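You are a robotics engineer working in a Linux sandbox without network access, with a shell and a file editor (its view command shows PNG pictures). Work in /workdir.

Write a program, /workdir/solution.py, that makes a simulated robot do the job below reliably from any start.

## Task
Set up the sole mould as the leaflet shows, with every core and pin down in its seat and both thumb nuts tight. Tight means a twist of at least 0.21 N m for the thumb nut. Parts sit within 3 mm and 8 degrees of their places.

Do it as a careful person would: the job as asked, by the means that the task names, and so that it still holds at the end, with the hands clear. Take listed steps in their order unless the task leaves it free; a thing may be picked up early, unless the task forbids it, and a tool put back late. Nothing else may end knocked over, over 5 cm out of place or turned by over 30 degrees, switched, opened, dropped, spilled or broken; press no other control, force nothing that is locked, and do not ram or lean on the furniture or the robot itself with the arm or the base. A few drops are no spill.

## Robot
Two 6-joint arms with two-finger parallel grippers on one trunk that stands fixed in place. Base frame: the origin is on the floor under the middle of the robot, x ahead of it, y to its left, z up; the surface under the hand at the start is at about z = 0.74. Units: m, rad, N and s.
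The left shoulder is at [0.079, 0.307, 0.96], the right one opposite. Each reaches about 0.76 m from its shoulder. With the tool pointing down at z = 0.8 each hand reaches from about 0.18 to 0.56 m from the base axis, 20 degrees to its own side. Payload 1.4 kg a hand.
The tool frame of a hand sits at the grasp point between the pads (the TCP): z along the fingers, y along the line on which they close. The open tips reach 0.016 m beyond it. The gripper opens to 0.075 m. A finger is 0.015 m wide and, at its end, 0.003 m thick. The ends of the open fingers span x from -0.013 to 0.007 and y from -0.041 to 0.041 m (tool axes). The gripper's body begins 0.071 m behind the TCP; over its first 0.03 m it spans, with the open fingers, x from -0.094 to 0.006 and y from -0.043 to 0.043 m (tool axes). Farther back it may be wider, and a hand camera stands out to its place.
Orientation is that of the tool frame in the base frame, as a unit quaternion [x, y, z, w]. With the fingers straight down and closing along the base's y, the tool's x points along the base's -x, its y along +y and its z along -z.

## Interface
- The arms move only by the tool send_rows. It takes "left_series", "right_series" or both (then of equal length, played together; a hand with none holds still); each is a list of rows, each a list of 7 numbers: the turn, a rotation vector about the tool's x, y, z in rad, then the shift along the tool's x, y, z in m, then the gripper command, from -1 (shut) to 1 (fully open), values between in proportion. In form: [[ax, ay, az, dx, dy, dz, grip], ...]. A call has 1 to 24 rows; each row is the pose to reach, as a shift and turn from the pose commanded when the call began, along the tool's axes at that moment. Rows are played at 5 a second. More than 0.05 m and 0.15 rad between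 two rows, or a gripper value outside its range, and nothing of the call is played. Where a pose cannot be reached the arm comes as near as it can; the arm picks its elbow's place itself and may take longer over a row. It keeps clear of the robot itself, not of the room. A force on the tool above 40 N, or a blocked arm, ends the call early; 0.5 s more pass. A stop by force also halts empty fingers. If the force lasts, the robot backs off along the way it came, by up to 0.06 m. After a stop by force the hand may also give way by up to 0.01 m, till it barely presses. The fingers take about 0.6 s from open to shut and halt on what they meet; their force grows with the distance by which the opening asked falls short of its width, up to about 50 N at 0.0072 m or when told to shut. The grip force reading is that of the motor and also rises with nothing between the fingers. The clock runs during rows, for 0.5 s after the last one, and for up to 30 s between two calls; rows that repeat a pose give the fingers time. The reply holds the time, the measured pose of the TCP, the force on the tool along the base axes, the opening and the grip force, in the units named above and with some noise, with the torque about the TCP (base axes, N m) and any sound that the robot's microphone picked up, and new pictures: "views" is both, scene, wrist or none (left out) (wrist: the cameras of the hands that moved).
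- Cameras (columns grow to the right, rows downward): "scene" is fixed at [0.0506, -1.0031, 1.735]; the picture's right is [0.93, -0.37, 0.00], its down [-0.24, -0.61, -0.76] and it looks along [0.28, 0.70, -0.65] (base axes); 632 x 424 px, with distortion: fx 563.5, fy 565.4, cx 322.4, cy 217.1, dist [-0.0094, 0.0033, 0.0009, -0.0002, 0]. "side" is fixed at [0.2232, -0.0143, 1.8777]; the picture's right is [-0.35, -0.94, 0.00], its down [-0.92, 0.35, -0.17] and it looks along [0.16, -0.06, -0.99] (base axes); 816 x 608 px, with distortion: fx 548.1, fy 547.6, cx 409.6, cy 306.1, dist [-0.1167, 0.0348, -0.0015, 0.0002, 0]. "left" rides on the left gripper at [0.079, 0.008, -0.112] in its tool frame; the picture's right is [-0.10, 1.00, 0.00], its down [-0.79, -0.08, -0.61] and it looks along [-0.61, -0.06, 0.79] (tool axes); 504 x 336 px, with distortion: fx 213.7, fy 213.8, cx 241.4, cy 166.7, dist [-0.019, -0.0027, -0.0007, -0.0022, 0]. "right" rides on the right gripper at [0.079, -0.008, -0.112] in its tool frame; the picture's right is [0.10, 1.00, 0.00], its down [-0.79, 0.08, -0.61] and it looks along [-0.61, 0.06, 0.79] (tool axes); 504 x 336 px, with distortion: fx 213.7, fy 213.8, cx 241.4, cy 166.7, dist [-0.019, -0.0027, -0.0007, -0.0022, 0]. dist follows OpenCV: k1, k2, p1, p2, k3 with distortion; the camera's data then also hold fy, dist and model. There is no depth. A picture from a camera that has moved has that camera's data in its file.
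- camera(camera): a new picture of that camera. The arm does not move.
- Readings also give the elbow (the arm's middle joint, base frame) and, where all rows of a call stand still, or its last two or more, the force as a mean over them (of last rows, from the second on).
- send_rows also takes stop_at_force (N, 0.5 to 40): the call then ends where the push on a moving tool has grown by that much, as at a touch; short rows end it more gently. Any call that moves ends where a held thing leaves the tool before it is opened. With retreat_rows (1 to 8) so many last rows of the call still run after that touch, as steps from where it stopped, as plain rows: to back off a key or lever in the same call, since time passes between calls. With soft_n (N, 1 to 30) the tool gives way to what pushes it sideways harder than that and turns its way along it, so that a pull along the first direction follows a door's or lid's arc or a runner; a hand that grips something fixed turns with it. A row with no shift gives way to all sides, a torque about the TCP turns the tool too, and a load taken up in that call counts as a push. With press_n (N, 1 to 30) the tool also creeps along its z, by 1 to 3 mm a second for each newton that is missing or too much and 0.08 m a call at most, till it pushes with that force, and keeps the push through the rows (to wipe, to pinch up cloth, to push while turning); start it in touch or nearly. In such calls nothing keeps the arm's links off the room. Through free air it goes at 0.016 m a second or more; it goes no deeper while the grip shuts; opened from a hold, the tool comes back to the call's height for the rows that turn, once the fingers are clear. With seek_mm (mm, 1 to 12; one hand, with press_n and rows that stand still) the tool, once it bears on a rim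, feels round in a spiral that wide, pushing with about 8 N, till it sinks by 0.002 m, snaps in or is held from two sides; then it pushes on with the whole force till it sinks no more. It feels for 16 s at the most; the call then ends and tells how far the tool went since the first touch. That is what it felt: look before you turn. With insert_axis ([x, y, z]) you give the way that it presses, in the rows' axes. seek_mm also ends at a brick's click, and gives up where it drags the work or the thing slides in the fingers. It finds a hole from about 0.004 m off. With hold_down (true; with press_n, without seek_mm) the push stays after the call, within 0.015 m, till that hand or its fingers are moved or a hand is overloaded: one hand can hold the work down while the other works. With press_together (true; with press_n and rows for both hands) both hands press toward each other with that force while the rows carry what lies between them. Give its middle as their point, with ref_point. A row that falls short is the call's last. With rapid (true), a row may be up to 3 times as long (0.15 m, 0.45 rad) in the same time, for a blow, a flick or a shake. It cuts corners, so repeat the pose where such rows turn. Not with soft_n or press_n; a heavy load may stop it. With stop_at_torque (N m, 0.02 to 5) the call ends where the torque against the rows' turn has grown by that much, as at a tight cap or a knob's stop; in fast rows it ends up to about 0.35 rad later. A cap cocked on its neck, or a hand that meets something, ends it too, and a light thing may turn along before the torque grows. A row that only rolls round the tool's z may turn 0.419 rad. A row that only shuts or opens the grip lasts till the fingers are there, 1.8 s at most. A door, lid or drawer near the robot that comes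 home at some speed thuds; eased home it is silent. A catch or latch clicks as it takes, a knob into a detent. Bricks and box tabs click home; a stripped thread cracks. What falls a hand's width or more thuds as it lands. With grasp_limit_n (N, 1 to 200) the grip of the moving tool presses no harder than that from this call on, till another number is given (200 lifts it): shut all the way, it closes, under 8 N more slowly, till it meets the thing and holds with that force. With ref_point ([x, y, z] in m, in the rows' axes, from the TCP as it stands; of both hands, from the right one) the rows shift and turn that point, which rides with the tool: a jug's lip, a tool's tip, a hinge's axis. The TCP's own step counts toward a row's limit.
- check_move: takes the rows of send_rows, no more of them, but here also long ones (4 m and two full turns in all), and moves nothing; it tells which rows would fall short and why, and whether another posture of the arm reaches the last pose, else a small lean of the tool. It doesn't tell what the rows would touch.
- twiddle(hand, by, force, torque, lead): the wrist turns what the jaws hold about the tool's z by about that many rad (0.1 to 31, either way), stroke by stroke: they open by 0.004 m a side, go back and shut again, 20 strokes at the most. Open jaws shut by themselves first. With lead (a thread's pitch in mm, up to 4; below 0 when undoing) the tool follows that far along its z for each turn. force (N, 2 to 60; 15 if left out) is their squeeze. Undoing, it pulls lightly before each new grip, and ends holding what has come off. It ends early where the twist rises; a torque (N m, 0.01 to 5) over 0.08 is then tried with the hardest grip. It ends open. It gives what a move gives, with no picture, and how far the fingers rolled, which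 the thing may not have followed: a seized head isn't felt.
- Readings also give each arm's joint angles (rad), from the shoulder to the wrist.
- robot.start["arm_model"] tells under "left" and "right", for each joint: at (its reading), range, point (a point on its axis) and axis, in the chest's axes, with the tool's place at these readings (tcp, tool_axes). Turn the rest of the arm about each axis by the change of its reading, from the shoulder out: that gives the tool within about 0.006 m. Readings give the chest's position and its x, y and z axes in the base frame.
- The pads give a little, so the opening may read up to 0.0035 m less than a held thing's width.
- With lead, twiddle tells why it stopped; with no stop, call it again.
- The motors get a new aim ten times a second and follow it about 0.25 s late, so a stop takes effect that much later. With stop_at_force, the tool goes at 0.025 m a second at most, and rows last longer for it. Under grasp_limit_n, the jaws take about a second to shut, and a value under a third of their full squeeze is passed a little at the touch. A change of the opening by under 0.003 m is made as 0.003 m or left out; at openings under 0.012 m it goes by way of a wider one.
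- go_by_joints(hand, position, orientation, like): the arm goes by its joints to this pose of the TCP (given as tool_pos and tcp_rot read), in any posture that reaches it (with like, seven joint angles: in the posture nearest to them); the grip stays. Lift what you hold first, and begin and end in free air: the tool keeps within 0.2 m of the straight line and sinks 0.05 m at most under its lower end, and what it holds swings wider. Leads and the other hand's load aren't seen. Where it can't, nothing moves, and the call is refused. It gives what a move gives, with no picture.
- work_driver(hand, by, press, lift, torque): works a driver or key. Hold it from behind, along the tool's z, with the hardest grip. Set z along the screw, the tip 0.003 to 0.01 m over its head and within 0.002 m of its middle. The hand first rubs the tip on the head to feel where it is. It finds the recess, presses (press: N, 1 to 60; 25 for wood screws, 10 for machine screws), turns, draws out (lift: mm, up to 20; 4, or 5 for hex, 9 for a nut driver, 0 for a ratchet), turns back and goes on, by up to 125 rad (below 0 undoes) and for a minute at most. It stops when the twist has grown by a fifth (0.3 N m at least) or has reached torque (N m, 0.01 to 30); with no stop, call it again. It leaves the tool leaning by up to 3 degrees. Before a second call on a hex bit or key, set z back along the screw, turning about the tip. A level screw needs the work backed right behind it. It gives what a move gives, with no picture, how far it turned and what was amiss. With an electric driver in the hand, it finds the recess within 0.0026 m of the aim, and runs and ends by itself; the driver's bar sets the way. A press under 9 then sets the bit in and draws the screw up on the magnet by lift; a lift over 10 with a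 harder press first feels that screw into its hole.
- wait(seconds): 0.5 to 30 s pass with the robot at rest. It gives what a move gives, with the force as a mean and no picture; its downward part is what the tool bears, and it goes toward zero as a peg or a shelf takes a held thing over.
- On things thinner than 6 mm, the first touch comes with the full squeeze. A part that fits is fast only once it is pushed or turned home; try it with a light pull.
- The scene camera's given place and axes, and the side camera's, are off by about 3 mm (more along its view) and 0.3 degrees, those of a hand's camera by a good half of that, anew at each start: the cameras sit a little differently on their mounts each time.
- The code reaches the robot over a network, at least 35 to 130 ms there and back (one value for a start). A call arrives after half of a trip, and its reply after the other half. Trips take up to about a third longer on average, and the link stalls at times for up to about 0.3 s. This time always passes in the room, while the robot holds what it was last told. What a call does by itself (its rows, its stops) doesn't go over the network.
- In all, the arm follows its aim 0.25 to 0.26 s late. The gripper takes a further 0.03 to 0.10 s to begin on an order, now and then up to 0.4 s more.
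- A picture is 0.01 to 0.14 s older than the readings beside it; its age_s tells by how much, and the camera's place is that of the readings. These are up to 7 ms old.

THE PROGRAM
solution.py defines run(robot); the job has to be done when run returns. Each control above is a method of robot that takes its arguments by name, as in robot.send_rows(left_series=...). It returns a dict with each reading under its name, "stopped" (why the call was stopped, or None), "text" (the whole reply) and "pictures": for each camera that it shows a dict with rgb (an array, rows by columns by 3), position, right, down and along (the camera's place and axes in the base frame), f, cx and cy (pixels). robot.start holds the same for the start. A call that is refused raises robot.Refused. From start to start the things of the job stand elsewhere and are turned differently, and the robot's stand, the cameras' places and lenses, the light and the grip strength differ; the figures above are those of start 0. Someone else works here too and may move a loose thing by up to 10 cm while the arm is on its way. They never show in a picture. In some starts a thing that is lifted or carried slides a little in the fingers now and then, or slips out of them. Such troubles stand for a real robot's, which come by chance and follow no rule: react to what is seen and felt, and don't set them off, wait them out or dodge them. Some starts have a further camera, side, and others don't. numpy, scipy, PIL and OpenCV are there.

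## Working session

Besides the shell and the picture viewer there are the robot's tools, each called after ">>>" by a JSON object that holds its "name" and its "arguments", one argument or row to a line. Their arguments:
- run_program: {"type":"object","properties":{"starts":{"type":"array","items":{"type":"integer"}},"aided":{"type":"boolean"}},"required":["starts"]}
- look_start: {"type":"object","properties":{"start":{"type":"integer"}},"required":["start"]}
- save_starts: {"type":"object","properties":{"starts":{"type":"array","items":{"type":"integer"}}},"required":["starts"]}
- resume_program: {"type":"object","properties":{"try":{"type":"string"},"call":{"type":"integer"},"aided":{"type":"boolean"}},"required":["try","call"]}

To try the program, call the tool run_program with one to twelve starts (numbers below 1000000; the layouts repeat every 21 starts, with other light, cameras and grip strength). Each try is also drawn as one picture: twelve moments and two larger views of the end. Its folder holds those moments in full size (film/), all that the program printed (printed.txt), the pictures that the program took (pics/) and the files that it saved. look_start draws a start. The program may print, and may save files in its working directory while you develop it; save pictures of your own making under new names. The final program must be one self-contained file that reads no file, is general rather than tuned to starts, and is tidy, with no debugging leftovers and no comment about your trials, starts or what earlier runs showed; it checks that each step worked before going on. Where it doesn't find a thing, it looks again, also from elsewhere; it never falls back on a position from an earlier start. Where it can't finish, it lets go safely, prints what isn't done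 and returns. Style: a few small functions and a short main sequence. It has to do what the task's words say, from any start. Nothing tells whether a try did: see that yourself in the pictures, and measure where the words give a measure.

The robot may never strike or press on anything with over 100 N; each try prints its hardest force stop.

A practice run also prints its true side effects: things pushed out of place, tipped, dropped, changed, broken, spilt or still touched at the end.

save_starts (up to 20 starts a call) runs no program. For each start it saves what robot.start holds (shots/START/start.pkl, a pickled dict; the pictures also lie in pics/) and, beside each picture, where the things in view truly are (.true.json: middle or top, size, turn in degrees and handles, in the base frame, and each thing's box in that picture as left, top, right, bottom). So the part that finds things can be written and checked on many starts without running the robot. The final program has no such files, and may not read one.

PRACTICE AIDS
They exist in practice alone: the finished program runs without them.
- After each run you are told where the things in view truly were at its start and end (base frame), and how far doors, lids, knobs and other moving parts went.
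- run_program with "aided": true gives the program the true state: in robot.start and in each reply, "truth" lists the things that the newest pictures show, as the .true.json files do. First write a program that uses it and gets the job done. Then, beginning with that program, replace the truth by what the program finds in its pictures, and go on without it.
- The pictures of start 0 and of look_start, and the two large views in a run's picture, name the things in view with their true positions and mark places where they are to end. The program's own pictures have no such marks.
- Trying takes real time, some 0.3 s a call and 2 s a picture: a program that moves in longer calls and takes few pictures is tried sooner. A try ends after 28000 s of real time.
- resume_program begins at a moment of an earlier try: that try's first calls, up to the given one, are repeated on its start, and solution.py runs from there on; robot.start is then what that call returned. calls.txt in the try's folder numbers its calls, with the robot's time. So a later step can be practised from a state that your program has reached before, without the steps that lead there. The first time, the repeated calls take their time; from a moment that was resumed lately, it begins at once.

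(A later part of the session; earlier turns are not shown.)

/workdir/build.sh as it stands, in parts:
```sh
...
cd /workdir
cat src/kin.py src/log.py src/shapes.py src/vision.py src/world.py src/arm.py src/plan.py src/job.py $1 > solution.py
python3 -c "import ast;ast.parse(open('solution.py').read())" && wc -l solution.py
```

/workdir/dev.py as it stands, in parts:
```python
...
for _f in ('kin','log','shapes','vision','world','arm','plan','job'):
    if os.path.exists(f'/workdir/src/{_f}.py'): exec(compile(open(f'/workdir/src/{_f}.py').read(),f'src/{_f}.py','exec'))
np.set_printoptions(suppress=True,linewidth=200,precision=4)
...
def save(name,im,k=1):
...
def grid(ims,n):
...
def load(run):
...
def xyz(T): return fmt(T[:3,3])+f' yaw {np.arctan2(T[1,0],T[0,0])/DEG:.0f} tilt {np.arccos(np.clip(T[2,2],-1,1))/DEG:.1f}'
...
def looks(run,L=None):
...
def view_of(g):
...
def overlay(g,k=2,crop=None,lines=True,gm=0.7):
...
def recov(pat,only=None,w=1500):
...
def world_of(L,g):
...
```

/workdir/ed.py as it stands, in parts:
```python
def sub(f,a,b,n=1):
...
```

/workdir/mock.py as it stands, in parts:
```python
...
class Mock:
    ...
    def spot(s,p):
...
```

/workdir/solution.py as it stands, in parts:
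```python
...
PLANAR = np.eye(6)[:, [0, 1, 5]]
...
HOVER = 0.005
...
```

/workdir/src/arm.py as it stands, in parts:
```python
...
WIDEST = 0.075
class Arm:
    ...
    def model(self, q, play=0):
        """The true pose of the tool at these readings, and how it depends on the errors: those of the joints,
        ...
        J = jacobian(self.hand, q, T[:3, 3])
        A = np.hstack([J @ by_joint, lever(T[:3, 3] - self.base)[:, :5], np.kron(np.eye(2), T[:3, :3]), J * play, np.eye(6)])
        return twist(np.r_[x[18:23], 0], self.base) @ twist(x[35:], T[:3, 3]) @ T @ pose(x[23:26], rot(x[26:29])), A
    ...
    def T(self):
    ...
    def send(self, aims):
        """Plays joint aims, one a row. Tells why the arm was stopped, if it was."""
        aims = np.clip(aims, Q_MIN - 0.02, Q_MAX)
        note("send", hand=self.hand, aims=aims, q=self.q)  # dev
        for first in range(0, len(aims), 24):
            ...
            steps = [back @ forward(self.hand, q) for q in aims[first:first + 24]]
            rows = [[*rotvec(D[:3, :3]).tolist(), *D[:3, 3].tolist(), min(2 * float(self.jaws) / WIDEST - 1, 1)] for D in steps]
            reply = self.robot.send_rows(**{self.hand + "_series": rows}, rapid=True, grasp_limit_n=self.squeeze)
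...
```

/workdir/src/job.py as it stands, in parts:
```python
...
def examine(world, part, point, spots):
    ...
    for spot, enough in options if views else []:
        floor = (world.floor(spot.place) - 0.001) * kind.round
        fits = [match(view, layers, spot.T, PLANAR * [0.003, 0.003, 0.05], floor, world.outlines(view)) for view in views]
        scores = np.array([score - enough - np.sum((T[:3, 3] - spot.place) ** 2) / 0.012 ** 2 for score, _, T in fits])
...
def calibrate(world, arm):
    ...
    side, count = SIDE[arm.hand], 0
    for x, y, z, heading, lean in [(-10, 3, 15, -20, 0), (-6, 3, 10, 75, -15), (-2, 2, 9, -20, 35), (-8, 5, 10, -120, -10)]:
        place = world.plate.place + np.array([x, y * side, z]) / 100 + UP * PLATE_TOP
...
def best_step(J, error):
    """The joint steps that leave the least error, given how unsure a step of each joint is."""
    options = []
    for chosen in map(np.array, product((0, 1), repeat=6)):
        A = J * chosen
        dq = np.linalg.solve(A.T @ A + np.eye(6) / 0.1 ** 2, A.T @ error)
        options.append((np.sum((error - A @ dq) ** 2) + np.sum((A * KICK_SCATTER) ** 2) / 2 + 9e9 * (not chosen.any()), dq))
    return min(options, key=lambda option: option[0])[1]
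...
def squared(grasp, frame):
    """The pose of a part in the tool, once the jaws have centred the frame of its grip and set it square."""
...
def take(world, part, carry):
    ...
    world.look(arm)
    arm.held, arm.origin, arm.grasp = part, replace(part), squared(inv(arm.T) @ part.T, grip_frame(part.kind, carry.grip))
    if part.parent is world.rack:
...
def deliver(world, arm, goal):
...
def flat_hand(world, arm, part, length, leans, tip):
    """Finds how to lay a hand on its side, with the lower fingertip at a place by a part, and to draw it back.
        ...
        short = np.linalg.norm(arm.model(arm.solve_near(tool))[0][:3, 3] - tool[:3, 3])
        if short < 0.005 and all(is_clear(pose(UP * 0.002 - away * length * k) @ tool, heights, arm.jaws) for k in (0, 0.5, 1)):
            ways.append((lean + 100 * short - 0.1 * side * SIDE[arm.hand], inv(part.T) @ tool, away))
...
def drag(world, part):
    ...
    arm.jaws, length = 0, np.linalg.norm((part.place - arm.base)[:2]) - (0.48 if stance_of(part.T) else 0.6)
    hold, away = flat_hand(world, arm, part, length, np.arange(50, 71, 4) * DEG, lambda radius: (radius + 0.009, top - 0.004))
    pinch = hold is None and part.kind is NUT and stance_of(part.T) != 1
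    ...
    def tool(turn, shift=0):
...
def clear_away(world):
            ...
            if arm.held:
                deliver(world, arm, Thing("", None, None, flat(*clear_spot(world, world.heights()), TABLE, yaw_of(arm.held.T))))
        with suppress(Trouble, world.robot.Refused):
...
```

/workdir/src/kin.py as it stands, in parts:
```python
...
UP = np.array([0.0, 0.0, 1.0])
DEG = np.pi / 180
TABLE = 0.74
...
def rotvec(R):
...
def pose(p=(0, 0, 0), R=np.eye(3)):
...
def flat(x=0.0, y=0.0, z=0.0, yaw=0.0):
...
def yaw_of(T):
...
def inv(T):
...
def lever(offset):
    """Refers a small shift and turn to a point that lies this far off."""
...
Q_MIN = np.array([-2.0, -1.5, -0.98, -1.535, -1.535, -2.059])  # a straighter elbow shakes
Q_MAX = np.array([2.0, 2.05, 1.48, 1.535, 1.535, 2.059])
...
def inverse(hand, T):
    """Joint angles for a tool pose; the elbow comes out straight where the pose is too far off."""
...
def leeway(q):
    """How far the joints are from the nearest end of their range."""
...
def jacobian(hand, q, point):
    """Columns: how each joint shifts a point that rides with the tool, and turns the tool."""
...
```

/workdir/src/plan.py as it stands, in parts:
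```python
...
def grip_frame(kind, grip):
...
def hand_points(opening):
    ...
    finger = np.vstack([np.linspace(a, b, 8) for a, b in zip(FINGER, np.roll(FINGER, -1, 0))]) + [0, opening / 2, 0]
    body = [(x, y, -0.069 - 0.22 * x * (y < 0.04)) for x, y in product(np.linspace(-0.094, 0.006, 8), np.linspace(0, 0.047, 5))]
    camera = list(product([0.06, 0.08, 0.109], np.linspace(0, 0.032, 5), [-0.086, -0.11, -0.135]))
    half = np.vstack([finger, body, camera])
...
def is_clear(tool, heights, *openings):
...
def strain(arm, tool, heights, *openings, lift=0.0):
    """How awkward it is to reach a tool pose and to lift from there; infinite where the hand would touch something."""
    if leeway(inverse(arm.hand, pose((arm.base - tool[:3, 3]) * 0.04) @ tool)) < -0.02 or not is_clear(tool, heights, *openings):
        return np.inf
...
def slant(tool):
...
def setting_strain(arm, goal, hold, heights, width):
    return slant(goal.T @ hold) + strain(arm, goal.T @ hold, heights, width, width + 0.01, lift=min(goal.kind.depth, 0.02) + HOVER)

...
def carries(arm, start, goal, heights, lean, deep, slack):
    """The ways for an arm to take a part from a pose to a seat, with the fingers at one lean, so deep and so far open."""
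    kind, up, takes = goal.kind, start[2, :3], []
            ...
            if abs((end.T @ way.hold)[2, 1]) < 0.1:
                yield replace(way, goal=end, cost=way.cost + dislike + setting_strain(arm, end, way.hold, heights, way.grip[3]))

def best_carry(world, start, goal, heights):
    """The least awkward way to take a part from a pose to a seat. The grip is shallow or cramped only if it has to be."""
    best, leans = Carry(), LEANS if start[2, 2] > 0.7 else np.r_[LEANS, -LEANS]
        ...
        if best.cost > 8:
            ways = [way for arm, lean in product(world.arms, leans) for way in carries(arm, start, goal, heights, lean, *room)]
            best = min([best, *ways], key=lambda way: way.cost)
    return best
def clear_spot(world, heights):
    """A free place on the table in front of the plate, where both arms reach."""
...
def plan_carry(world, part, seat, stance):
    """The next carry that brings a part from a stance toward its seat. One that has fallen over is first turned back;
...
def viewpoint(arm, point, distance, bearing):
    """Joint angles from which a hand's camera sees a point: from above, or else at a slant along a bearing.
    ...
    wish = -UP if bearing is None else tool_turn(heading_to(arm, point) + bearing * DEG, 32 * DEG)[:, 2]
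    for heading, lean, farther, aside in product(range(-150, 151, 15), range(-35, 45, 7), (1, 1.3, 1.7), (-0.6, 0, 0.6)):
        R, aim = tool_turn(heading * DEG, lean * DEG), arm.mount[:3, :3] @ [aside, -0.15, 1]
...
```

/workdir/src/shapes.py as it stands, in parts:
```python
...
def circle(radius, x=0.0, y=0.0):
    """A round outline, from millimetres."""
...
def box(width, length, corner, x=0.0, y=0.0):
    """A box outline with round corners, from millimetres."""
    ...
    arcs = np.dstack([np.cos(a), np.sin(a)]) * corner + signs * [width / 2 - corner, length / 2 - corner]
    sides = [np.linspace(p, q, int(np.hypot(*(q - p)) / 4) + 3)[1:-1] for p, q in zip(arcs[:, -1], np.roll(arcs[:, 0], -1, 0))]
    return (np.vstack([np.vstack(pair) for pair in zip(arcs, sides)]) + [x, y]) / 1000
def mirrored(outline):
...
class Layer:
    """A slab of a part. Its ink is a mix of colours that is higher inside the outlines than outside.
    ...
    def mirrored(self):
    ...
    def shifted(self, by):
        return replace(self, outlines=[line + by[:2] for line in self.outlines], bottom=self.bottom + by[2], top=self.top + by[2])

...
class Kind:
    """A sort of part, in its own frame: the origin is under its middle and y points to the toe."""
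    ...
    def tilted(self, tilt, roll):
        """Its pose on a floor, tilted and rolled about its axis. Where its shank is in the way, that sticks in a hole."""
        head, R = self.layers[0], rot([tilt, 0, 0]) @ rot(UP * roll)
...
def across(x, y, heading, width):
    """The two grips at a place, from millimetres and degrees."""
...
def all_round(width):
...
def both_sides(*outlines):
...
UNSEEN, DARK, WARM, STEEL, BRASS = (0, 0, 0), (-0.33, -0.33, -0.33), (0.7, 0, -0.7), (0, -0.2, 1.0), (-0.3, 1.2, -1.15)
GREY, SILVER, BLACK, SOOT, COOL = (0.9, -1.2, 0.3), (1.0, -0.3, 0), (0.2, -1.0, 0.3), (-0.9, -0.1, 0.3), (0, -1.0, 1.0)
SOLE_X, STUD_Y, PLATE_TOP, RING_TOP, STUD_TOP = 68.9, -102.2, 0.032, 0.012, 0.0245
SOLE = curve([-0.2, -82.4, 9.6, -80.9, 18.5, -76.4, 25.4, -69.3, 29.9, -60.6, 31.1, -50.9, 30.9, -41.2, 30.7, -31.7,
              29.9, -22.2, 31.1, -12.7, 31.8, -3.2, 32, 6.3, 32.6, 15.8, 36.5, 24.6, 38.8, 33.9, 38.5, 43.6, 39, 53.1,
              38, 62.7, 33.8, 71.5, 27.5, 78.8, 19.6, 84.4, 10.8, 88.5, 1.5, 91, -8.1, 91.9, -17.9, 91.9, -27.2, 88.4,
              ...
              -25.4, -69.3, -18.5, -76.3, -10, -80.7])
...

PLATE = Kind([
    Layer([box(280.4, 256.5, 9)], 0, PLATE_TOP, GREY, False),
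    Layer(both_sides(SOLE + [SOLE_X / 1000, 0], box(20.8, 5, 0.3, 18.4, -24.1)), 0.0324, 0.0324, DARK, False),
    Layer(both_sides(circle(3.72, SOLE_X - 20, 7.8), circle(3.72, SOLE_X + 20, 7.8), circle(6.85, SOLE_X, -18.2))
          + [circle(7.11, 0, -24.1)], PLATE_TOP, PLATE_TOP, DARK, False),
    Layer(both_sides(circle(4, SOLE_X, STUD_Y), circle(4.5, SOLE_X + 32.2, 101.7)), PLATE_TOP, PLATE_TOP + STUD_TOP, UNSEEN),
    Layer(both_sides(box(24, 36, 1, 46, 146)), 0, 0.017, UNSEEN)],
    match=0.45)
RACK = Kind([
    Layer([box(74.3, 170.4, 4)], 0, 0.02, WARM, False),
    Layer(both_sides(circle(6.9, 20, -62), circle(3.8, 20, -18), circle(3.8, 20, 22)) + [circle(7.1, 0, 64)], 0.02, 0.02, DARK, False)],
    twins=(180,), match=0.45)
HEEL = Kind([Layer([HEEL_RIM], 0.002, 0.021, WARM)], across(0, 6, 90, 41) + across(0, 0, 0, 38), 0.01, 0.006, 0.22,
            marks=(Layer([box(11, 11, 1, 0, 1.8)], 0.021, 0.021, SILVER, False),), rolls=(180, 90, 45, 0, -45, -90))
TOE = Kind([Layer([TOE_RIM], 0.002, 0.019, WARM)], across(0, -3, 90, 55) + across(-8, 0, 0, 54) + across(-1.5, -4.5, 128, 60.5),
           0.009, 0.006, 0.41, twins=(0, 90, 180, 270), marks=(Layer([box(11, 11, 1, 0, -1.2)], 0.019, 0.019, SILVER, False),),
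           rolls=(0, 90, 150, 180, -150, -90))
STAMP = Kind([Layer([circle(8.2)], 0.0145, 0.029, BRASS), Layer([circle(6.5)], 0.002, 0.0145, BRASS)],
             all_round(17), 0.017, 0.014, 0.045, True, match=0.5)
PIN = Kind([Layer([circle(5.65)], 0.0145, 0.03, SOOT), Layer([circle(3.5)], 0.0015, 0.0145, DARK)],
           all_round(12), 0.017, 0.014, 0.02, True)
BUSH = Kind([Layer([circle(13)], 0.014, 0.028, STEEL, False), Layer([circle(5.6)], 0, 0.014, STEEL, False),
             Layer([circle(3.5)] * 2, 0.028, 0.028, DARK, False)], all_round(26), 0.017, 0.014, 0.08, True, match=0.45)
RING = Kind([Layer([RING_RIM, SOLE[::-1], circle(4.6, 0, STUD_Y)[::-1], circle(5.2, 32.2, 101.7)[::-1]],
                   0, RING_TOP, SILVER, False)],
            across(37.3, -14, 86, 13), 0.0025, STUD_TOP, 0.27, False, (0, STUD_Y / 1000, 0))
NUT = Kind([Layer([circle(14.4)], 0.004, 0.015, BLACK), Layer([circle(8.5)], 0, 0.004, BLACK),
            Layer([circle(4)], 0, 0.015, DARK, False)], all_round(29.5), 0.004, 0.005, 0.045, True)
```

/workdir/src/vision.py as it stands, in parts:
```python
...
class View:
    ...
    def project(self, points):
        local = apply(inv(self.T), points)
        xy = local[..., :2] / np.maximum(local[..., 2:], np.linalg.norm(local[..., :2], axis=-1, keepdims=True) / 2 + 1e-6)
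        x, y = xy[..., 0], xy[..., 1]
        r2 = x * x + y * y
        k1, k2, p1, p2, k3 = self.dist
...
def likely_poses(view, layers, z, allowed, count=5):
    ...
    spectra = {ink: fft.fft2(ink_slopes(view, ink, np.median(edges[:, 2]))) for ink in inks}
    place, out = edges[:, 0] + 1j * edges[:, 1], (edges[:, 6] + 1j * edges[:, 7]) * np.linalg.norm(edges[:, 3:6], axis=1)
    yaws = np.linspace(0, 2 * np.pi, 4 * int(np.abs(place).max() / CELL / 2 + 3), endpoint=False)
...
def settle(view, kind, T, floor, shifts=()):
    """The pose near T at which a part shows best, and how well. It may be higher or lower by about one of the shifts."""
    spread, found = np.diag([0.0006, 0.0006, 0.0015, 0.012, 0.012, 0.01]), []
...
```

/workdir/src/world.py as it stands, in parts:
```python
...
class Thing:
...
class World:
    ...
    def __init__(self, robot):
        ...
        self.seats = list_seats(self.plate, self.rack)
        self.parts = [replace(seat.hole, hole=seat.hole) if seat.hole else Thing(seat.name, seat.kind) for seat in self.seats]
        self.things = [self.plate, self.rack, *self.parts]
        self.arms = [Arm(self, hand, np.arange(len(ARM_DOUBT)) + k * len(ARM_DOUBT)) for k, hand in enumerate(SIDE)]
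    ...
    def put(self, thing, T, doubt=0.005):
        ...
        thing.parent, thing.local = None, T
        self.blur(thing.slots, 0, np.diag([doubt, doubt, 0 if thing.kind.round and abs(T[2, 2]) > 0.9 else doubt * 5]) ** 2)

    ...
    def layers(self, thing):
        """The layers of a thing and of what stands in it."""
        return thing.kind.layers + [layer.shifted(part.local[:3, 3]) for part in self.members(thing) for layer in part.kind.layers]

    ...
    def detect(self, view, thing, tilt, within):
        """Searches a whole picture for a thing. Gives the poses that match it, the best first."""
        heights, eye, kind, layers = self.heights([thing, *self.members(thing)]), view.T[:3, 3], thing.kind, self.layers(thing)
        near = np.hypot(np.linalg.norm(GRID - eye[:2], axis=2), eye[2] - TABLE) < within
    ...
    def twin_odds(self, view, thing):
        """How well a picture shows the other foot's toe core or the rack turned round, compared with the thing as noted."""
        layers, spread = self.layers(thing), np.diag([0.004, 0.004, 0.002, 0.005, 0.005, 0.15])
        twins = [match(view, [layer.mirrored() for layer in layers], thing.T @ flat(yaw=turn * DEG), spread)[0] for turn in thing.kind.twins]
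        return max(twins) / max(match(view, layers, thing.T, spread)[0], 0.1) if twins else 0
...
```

```bash
cd /workdir; cp -r src old/src10; python3 - <<'E'
from ed import *
sub('shapes','''    sides = [np.linspace(p, q, int(np.hypot(*(q - p)) / 4) + 3)[1:-1] for p, q in zip(arcs[:, -1], np.roll(arcs[:, 0], -1, 0))]''',
'''    ends = zip(arcs[:, -1], np.roll(arcs[:, 0], -1, 0))
    sides = [np.linspace(p, q, int(np.hypot(*(q - p)) / 4) + 3)[1:-1] for p, q in ends]''')
sub('shapes','''        return replace(self, outlines=[line + by[:2] for line in self.outlines], bottom=self.bottom + by[2], top=self.top + by[2])''',
'''        outlines = [line + by[:2] for line in self.outlines]
        return replace(self, outlines=outlines, bottom=self.bottom + by[2], top=self.top + by[2])''')
sub('shapes','''Its pose on a floor, tilted and rolled about its axis. Where its shank is in the way, that sticks in a hole.''','''Its pose on a floor, tilted and rolled about its axis. A shank that is in the way sticks in a hole.''')
s=open('src/shapes.py').read();i=s.index('PLATE = Kind([')
open('src/shapes.py','w').write(s[:i]+'''PLATE = Kind(
    [Layer([box(280.4, 256.5, 9)], 0, PLATE_TOP, GREY, walls=False),
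     Layer(both_sides(SOLE + [SOLE_X / 1000, 0], box(20.8, 5, 0.3, 18.4, -24.1)), 0.0324, 0.0324, DARK, walls=False),
     Layer(both_sides(circle(3.72, SOLE_X - 20, 7.8), circle(3.72, SOLE_X + 20, 7.8), circle(6.85, SOLE_X, -18.2))
           + [circle(7.11, 0, -24.1)], PLATE_TOP, PLATE_TOP, DARK, walls=False),
     Layer(both_sides(circle(4, SOLE_X, STUD_Y), circle(4.5, SOLE_X + 32.2, 101.7)),
           PLATE_TOP, PLATE_TOP + STUD_TOP, UNSEEN),
     Layer(both_sides(box(24, 36, 1, 46, 146)), 0, 0.017, UNSEEN)],
    match=0.45)
RACK = Kind(
    [Layer([box(74.3, 170.4, 4)], 0, 0.02, WARM, walls=False),
     Layer(both_sides(circle(6.9, 20, -62), circle(3.8, 20, -18), circle(3.8, 20, 22)) + [circle(7.1, 0, 64)],
           0.02, 0.02, DARK, walls=False)],
    twins=(180,), match=0.45)
HEEL = Kind(
    [Layer([HEEL_RIM], 0.002, 0.021, WARM)],
    grips=across(0, 6, 90, 41) + across(0, 0, 0, 38),
    tips=0.01, depth=0.006, mass=0.22, rolls=(180, 90, 45, 0, -45, -90),
    marks=(Layer([box(11, 11, 1, 0, 1.8)], 0.021, 0.021, SILVER, walls=False),))
TOE = Kind(
    [Layer([TOE_RIM], 0.002, 0.019, WARM)],
    grips=across(0, -3, 90, 55) + across(-8, 0, 0, 54) + across(-1.5, -4.5, 128, 60.5),
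    tips=0.009, depth=0.006, mass=0.41, twins=(0, 90, 180, 270), rolls=(0, 90, 150, 180, -150, -90),
    marks=(Layer([box(11, 11, 1, 0, -1.2)], 0.019, 0.019, SILVER, walls=False),))
STAMP = Kind(
    [Layer([circle(8.2)], 0.0145, 0.029, BRASS), Layer([circle(6.5)], 0.002, 0.0145, BRASS)],
    grips=all_round(17), tips=0.017, depth=0.014, mass=0.045, round=True, match=0.5)
PIN = Kind(
    [Layer([circle(5.65)], 0.0145, 0.03, SOOT), Layer([circle(3.5)], 0.0015, 0.0145, DARK)],
    grips=all_round(12), tips=0.017, depth=0.014, mass=0.02, round=True)
BUSH = Kind(
    [Layer([circle(13)], 0.014, 0.028, STEEL, walls=False), Layer([circle(5.6)], 0, 0.014, STEEL, walls=False),
     Layer([circle(3.5)] * 2, 0.028, 0.028, DARK, walls=False)],
    grips=all_round(26), tips=0.017, depth=0.014, mass=0.08, round=True, match=0.45)
RING = Kind(
    [Layer([RING_RIM, SOLE[::-1], circle(4.6, 0, STUD_Y)[::-1], circle(5.2, 32.2, 101.7)[::-1]],
           0, RING_TOP, SILVER, walls=False)],
    grips=across(37.3, -14, 86, 13), tips=0.0025, depth=STUD_TOP, mass=0.27, lead=(0, STUD_Y / 1000, 0))
NUT = Kind(
    [Layer([circle(14.4)], 0.004, 0.015, BLACK), Layer([circle(8.5)], 0, 0.004, BLACK),
     Layer([circle(4)], 0, 0.015, DARK, walls=False)],
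    grips=all_round(29.5), tips=0.004, depth=0.005, mass=0.045, round=True)
''')
sub('vision','''        xy = local[..., :2] / np.maximum(local[..., 2:], np.linalg.norm(local[..., :2], axis=-1, keepdims=True) / 2 + 1e-6)
        x, y = xy[..., 0], xy[..., 1]
''','''        depth = np.maximum(local[..., 2], np.linalg.norm(local[..., :2], axis=-1) / 2 + 1e-6)
        x, y = local[..., 0] / depth, local[..., 1] / depth
''')
sub('vision','''    place, out = edges[:, 0] + 1j * edges[:, 1], (edges[:, 6] + 1j * edges[:, 7]) * np.linalg.norm(edges[:, 3:6], axis=1)''',
'''    place = edges[:, 0] + 1j * edges[:, 1]
    out = (edges[:, 6] + 1j * edges[:, 7]) * np.linalg.norm(edges[:, 3:6], axis=1)''')
sub('vision','''The pose near T at which a part shows best, and how well. It may be higher or lower by about one of the shifts.''','''The pose near T at which a part shows best, and how well. Its height may be off by one of the shifts.''')
sub('world','''        self.parts = [replace(seat.hole, hole=seat.hole) if seat.hole else Thing(seat.name, seat.kind) for seat in self.seats]''',
'''        self.parts = [replace(seat.hole, hole=seat.hole) if seat.hole else Thing(seat.name, seat.kind)
                      for seat in self.seats]''')
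sub('world','''        self.blur(thing.slots, 0, np.diag([doubt, doubt, 0 if thing.kind.round and abs(T[2, 2]) > 0.9 else doubt * 5]) ** 2)''',
'''        turn_doubt = 0 if thing.kind.round and abs(T[2, 2]) > 0.9 else doubt * 5
        self.blur(thing.slots, 0, np.diag([doubt, doubt, turn_doubt]) ** 2)''')
sub('world','''        return thing.kind.layers + [layer.shifted(part.local[:3, 3]) for part in self.members(thing) for layer in part.kind.layers]''',
'''        inner = [layer.shifted(part.local[:3, 3]) for part in self.members(thing) for layer in part.kind.layers]
        return thing.kind.layers + inner''')
sub('world','''        heights, eye, kind, layers = self.heights([thing, *self.members(thing)]), view.T[:3, 3], thing.kind, self.layers(thing)''',
'''        heights = self.heights([thing, *self.members(thing)])
        eye, kind, layers = view.T[:3, 3], thing.kind, self.layers(thing)''')
sub('world','''How well a picture shows the other foot's toe core or the rack turned round, compared with the thing as noted.''','''How well a picture shows the other foot's toe core or the rack turned round, against the thing as noted.''')
sub('world','''        twins = [match(view, [layer.mirrored() for layer in layers], thing.T @ flat(yaw=turn * DEG), spread)[0] for turn in thing.kind.twins]''',
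'''        twin = [layer.mirrored() for layer in layers]
        twins = [match(view, twin, thing.T @ flat(yaw=turn * DEG), spread)[0] for turn in thing.kind.twins]''')
sub('arm','''        A = np.hstack([J @ by_joint, lever(T[:3, 3] - self.base)[:, :5], np.kron(np.eye(2), T[:3, :3]), J * play, np.eye(6)])''',
'''        by_stand, by_tool = lever(T[:3, 3] - self.base)[:, :5], np.kron(np.eye(2), T[:3, :3])
        A = np.hstack([J @ by_joint, by_stand, by_tool, J * play, np.eye(6)])''')
sub('arm','''            rows = [[*rotvec(D[:3, :3]).tolist(), *D[:3, 3].tolist(), min(2 * float(self.jaws) / WIDEST - 1, 1)] for D in steps]''',
'''            rows = [[*rotvec(D[:3, :3]).tolist(), *D[:3, 3].tolist(), grip] for D in steps]''')
sub('arm','''        aims = np.clip(aims, Q_MIN - 0.02, Q_MAX)
''','''        aims, grip = np.clip(aims, Q_MIN - 0.02, Q_MAX), min(2 * float(self.jaws) / WIDEST - 1, 1)
''')
sub('plan','''    body = [(x, y, -0.069 - 0.22 * x * (y < 0.04)) for x, y in product(np.linspace(-0.094, 0.006, 8), np.linspace(0, 0.047, 5))]''',
'''    body = [(x, y, -0.069 - 0.22 * x * (y < 0.04))
            for x, y in product(np.linspace(-0.094, 0.006, 8), np.linspace(0, 0.047, 5))]''')
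sub('plan','''    if leeway(inverse(arm.hand, pose((arm.base - tool[:3, 3]) * 0.04) @ tool)) < -0.02 or not is_clear(tool, heights, *openings):''',
'''    far_off = leeway(inverse(arm.hand, pose((arm.base - tool[:3, 3]) * 0.04) @ tool)) < -0.02
    if far_off or not is_clear(tool, heights, *openings):''')
sub('plan','''    return slant(goal.T @ hold) + strain(arm, goal.T @ hold, heights, width, width + 0.01, lift=min(goal.kind.depth, 0.02) + HOVER)''',
'''    tool, lift = goal.T @ hold, min(goal.kind.depth, 0.02) + HOVER
    return slant(tool) + strain(arm, tool, heights, width, width + 0.01, lift=lift)''')
sub('plan','''The ways for an arm to take a part from a pose to a seat, with the fingers at one lean, so deep and so far open.''','''The ways for an arm to take a part from a pose to a seat, with the fingers at one lean, depth and opening.''')
sub('plan','''                yield replace(way, goal=end, cost=way.cost + dislike + setting_strain(arm, end, way.hold, heights, way.grip[3]))''',
'''                cost = way.cost + dislike + setting_strain(arm, end, way.hold, heights, way.grip[3])
                yield replace(way, goal=end, cost=cost)''')
sub('plan','''The least awkward way to take a part from a pose to a seat. The grip is shallow or cramped only if it has to be.''','''The least awkward way to take a part from a pose to a seat. The grip is shallow or cramped only if need be.''')
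sub('plan','''            ways = [way for arm, lean in product(world.arms, leans) for way in carries(arm, start, goal, heights, lean, *room)]''',
'''            ways = [way for arm, lean in product(world.arms, leans)
                    for way in carries(arm, start, goal, heights, lean, *room)]''')
sub('plan','''    for heading, lean, farther, aside in product(range(-150, 151, 15), range(-35, 45, 7), (1, 1.3, 1.7), (-0.6, 0, 0.6)):''',
'''    headings, leans = range(-150, 151, 15), range(-35, 45, 7)
    for heading, lean, farther, aside in product(headings, leans, (1, 1.3, 1.7), (-0.6, 0, 0.6)):''')
sub('job','''        fits = [match(view, layers, spot.T, PLANAR * [0.003, 0.003, 0.05], floor, world.outlines(view)) for view in views]''',
'''        fits = [match(view, layers, spot.T, spread, floor, world.outlines(view)) for view in views]''')
sub('job','''        floor = (world.floor(spot.place) - 0.001) * kind.round
''','''        spread, floor = PLANAR * [0.003, 0.003, 0.05], (world.floor(spot.place) - 0.001) * kind.round
''')
sub('job','''    for x, y, z, heading, lean in [(-10, 3, 15, -20, 0), (-6, 3, 10, 75, -15), (-2, 2, 9, -20, 35), (-8, 5, 10, -120, -10)]:''',
'''    stations = [(-10, 3, 15, -20, 0), (-6, 3, 10, 75, -15), (-2, 2, 9, -20, 35), (-8, 5, 10, -120, -10)]  # cm, degrees
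    for x, y, z, heading, lean in stations:''')
sub('job','''    for chosen in map(np.array, product((0, 1), repeat=6)):''','''    for chosen in filter(any, product((0, 1), repeat=6)):''')
sub('job',''' / 2 + 9e9 * (not chosen.any()), dq))''',''' / 2, dq))''')
sub('job','''    arm.held, arm.origin, arm.grasp = part, replace(part), squared(inv(arm.T) @ part.T, grip_frame(part.kind, carry.grip))''',
'''    arm.held, arm.origin = part, replace(part)
    arm.grasp = squared(inv(arm.T) @ part.T, grip_frame(part.kind, carry.grip))''')
sub('job','''        if short < 0.005 and all(is_clear(pose(UP * 0.002 - away * length * k) @ tool, heights, arm.jaws) for k in (0, 0.5, 1)):''',
'''        path = [pose(UP * 0.002 - away * length * share) @ tool for share in (0, 0.5, 1)]
        if short < 0.005 and all(is_clear(T, heights, arm.jaws) for T in path):''')
sub('job','''    hold, away = flat_hand(world, arm, part, length, np.arange(50, 71, 4) * DEG, lambda radius: (radius + 0.009, top - 0.004))''',
'''    leans = np.arange(50, 71, 4) * DEG
    hold, away = flat_hand(world, arm, part, length, leans, lambda radius: (radius + 0.009, top - 0.004))''')
sub('job','''                deliver(world, arm, Thing("", None, None, flat(*clear_spot(world, world.heights()), TABLE, yaw_of(arm.held.T))))''',
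'''                spot = flat(*clear_spot(world, world.heights()), TABLE, yaw_of(arm.held.T))
                deliver(world, arm, replace(arm.held, parent=None, local=spot))''')
E
for f in kin shapes vision world arm plan job; do awk -v f=$f 'length>120 && !/# dev$/ {print f":"NR": "$0}' src/$f.py; done
cat > /tmp/same.py <<'E'
import sys
exec(open('dev.py').read().replace("/workdir/src/",sys.argv[1]))
import hashlib
h=hashlib.md5()
for k in (PLATE,RACK,HEEL,TOE,STAMP,PIN,BUSH,RING,NUT): h.update(repr(k).encode())
L=load('024_start110');LK=looks('024_start110',L);g=LK[max(k for k in LK if k<=200)]
w=world_of(L,g);p=next(t for t in w.parts if t.name=='right toe core');v=view_of(g)
print(h.hexdigest(),plan_carry(w,p,w.seats[3],0).cost,w.twin_odds(v,p),viewpoint(w.arms[0],p.place,.2,0),best_step(jacobian('left',g['q'],p.place)*1e3,np.ones(6)),xyz(w.detect(v,p,.003,.4)[0]),w.arms[0].model(g['q'])[1].sum())
E
python3 /tmp/same.py /workdir/src/; python3 /tmp/same.py /workdir/old/src10/; tail -25 mock.py | cut -c1-200; python3 -m pyflakes --version
```

```text
                t=s.rng.choice([t for t in s.t.things[1:] if t.known and t.parent is None and t.place[2]<0.741 and t.kind.depth<0.02]);t.local=pose(np.r_[s.rng.uniform(-.03,.03,2),0])@t.local;print(s.
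        return s.reply()
    def camera(s,camera):
        pic=dict(s.start['pictures'][camera]);v=View(pic)
        if camera in s.arm:
            a=s.arm[camera];G=forward(camera,a.q)@a.given_mount;v.T=a.T@a.mount
            pic.update(position=G[:3,3],right=G[:3,0],down=G[:3,1],along=G[:3,2])
        im=np.zeros_like(pic['rgb']);im[:]=(70,130,100);eye=v.T[:3,3]
        col={GREY:(130,130,140),DARK:(85,85,92),WARM:(190,130,60),BRASS:(210,180,30),SOOT:(35,35,45),STEEL:(200,200,205),SILVER:(225,225,225),BLACK:(50,50,55),UNSEEN:(120,120,130)}
        for t in sorted(s.t.known(),key=lambda t:(t not in(s.t.plate,s.t.rack),t.kind.depth<0.02 or t.parent in s.t.arms or t.place[2]>0.76,-np.linalg.norm(t.body.mean(0)-eye))):
            up=apply(inv(t.T),eye)[2]>0.014;fl=s.t.floor(t.place)*(t not in(s.t.plate,s.t.rack))
            for l in sorted(t.kind.layers,key=lambda l:l.top if up else -l.bottom):
                Z=np.linspace(l.bottom,l.top,12)[::1 if up else -1]
                for z in Z[-1:] if (l.ink==DARK or not t.kind.round) and not l.walls else Z:
                    if apply(t.T,UP*z)[2]>=fl-1e-4: cv2.fillPoly(im,[np.int32(v.project(apply(t.T,lifted(o,z)))*8) for o in l.outlines[:1 if t.kind is BUSH else 99]],(30,30,30) if l.ink==DARK and len(
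        pic['rgb']=im;r=s.reply();r['pictures']={camera:pic};return r
_n=Arm.nudge
def nudge(a,dq,extra): M.kick=dq;_n(a,dq,extra);M.kick=None
Arm.nudge=nudge
_w=Arm.wiggle
def wiggle(a,T,push):
    t=M.arm[a.hand];M.kick=t.solve(pose(UP*(M.bottom(t.held)-t.held.place[2]))@t.T)-t.q if t.held else None;_w(a,T,push);M.kick=None
Arm.wiggle=wiggle
M=Mock(int(sys.argv[1]),int(sys.argv[2]),float(sys.argv[3]));t0=time.time();run(M)
print(M.n,'calls',round(time.time()-t0),'s; not seated:',[p.name for p in M.t.parts if not p.known or M.spot(p) not in M.t.seats])Traceback (most recent call last):
  File "/tmp/same.py", line 8, in <module>
    print(h.hexdigest(),plan_carry(w,p,w.seats[3],0).cost,w.twin_odds(v,p),viewpoint(w.arms[0],p.place,.2,0),best_step(jacobian('left',g['q'],p.place)*1e3,np.ones(6)),xyz(w.detect(v,p,.003,.4)[0]),w.arms[0].model(g['q'])[1].sum())
                                                                                                                                                                           ~~~~~~~~~~~~~~~~~~~~~^^^
IndexError: list index out of range
Traceback (most recent call last):
  File "/tmp/same.py", line 8, in <module>
    print(h.hexdigest(),plan_carry(w,p,w.seats[3],0).cost,w.twin_odds(v,p),viewpoint(w.arms[0],p.place,.2,0),best_step(jacobian('left',g['q'],p.place)*1e3,np.ones(6)),xyz(w.detect(v,p,.003,.4)[0]),w.arms[0].model(g['q'])[1].sum())
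                                                                                                                                                                           ~~~~~~~~~~~~~~~~~~~~~^^^
IndexError: list index out of range
python3.13: No module named pyflakes
```

```bash
cd /workdir; sed -i 's/xyz(w.detect(v,p,.003,.4)\[0\])/[xyz(T) for T in w.detect(view_of(LK[max(k for k in LK if k<=198)]),p,.003,.4)[:1]]/' /tmp/same.py; python3 /tmp/same.py /workdir/src/; python3 /tmp/same.py /workdir/old/src10/; python3 - <<'E'
exec(open('dev.py').read())
recov('024_start110',w=700)
L=load('024_start110');LK=looks('024_start110',L)
for c in LK:
    if 176<c<206: print(c,LK[c]['seen'],[o['centre'] for o in LK[c]['truth'] if 'right toe' in o['name']])
save('a',grid([overlay(LK[c],1) for c in LK if 183<c<204][:9],3))
E
```

```text
0f578d84210c7ce20d8ceeaf5305f39a 3.166750919384795 0.8139623292630822 [-1.0177  0.835  -0.3674  1.1032 -0.      0.0295] [0.     0.     0.     0.     0.0013 0.    ] [] 9.234573792982333
0f578d84210c7ce20d8ceeaf5305f39a 3.166750919384795 0.8139623292630822 [-1.0177  0.835  -0.3674  1.1032 -0.      0.0295] [0.     0.     0.     0.     0.0013 0.    ] [] 9.234573792982333
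024_start110 |36 plan l25F|44 too|56 low|61 plan l1|69 too|78 plan r7F|87 too|105 low|110 plan l42F|119 too|124 it slipped out o|130 FOUND  t0/0 [0 -0 -0]|130 plan l42F|138 too|158 low|163 plan l1|171 too|180 plan r31F|185 not where it was|198 FOUND  t0/0 [0 -1 -0]|198 plan r31F|206 out of reach|207 plan r31F|215 out of reach|216 plan r31F|224 out of reach|225 plan r31F|233 out of reach|234 plan r31F|242 out of reach|243 plan r31F|251 out of reach|252 plan r31F|260 out of reach|261 plan r31F|269 out of reach|270 plan r31F|278 out of reach|279 plan r31F|287 out of reach|288 plan r31F|296 out of reach|297 plan r31F|305 out of reach|306 plan r31F|314 out of reach|315 plan r31F|323 out of reach|324 plan r31F
183 ['plate', 'right toe core', 'right ring'] [[0.351, -0.003, 0.749]]
185 ['plate', 'right ring'] [[0.289, -0.073, 0.749]]
188 ['plate'] [[0.289, -0.073, 0.749]]
190 ['plate'] [[0.289, -0.073, 0.749]]
192 ['plate'] [[0.289, -0.073, 0.749]]
194 ['plate'] [[0.289, -0.073, 0.749]]
196 ['plate'] [[0.289, -0.073, 0.749]]
198 [] [[0.289, -0.073, 0.749]]
200 ['plate', 'pin rack', 'right toe core'] [[0.289, -0.073, 0.749]]
```

View /workdir/v/a.png

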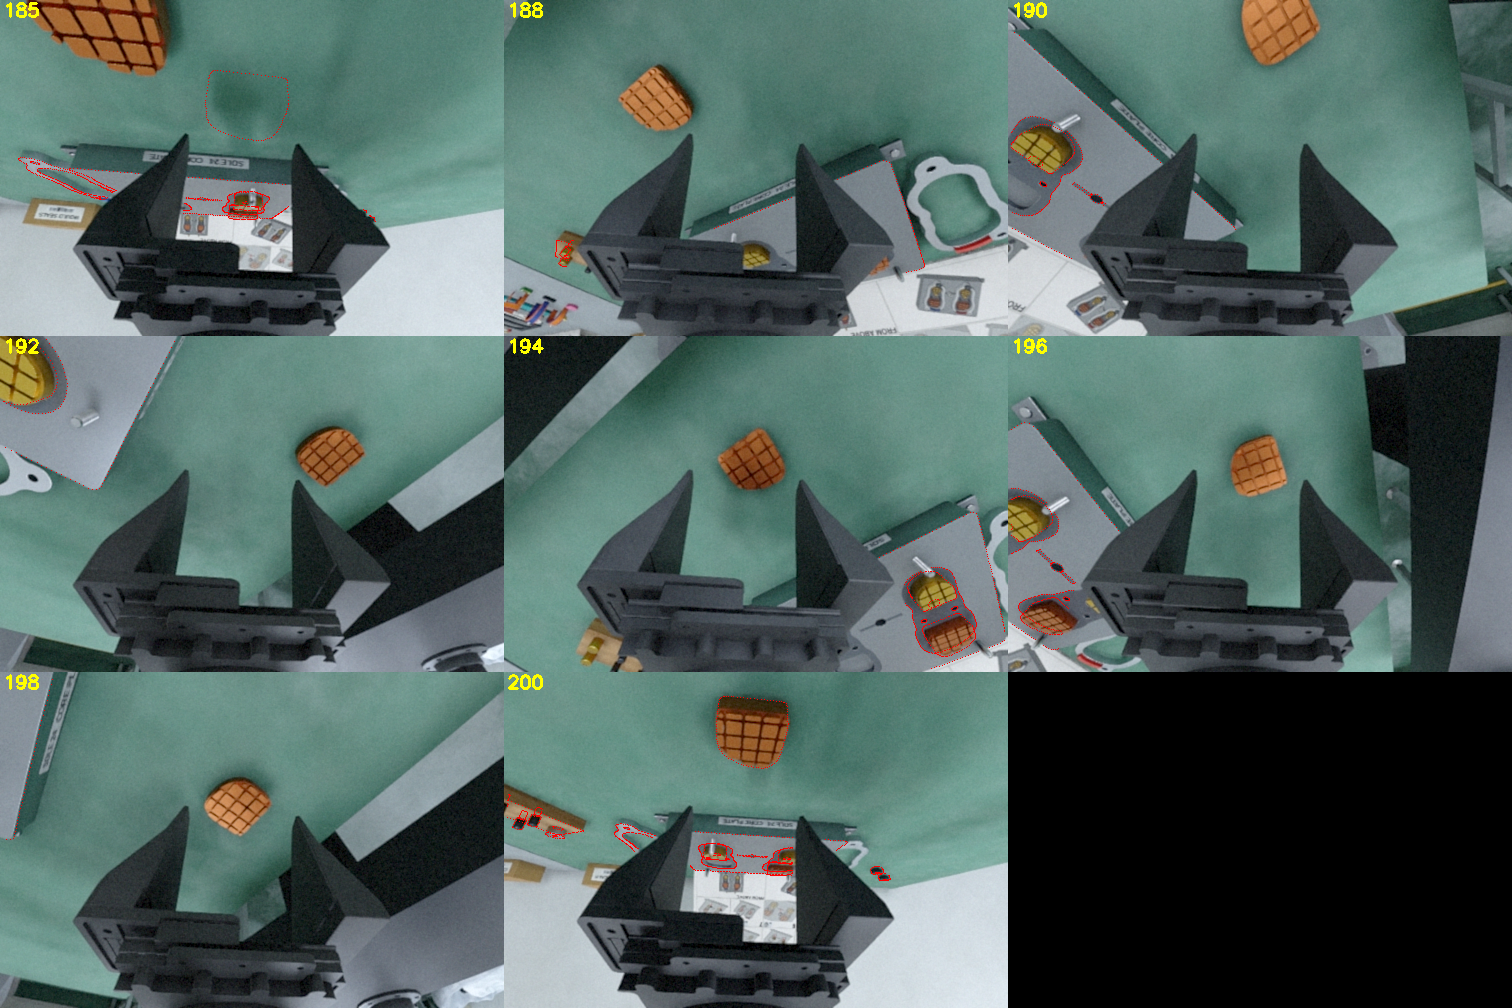

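```bash
cd /workdir; cat build.sh; cat final.sh; ./build.sh; wc -l solution.py src/*.py; python3 -c "import ast;ast.parse(open('solution.py').read())"; ls
```

```text
#!/bin/bash
cd /workdir
cat src/kin.py src/log.py src/shapes.py src/vision.py src/world.py src/arm.py src/plan.py src/job.py $1 > solution.py
python3 -c "import ast;ast.parse(open('solution.py').read())" && wc -l solution.py
#!/bin/bash
cd /workdir
cat src/{kin,shapes,vision,world,arm,plan,job}.py | grep -v '# dev$' > solution.py
python3 -m py_compile solution.py && ! grep -n 'note(\|logged\|pickle\|open(' solution.py; wc -l solution.py
1863 solution.py
  1863 solution.py
   187 src/arm.py
   577 src/job.py
   155 src/kin.py
    39 src/log.py
   159 src/plan.py
   198 src/shapes.py
   248 src/vision.py
   300 src/world.py
  3726 total
__pycache__
build.sh
dev.py
ed.py
exp
final.sh
kin0.py
mock.py
old
pics
runs
shots
solution.py
src
start0
util.py
v
```

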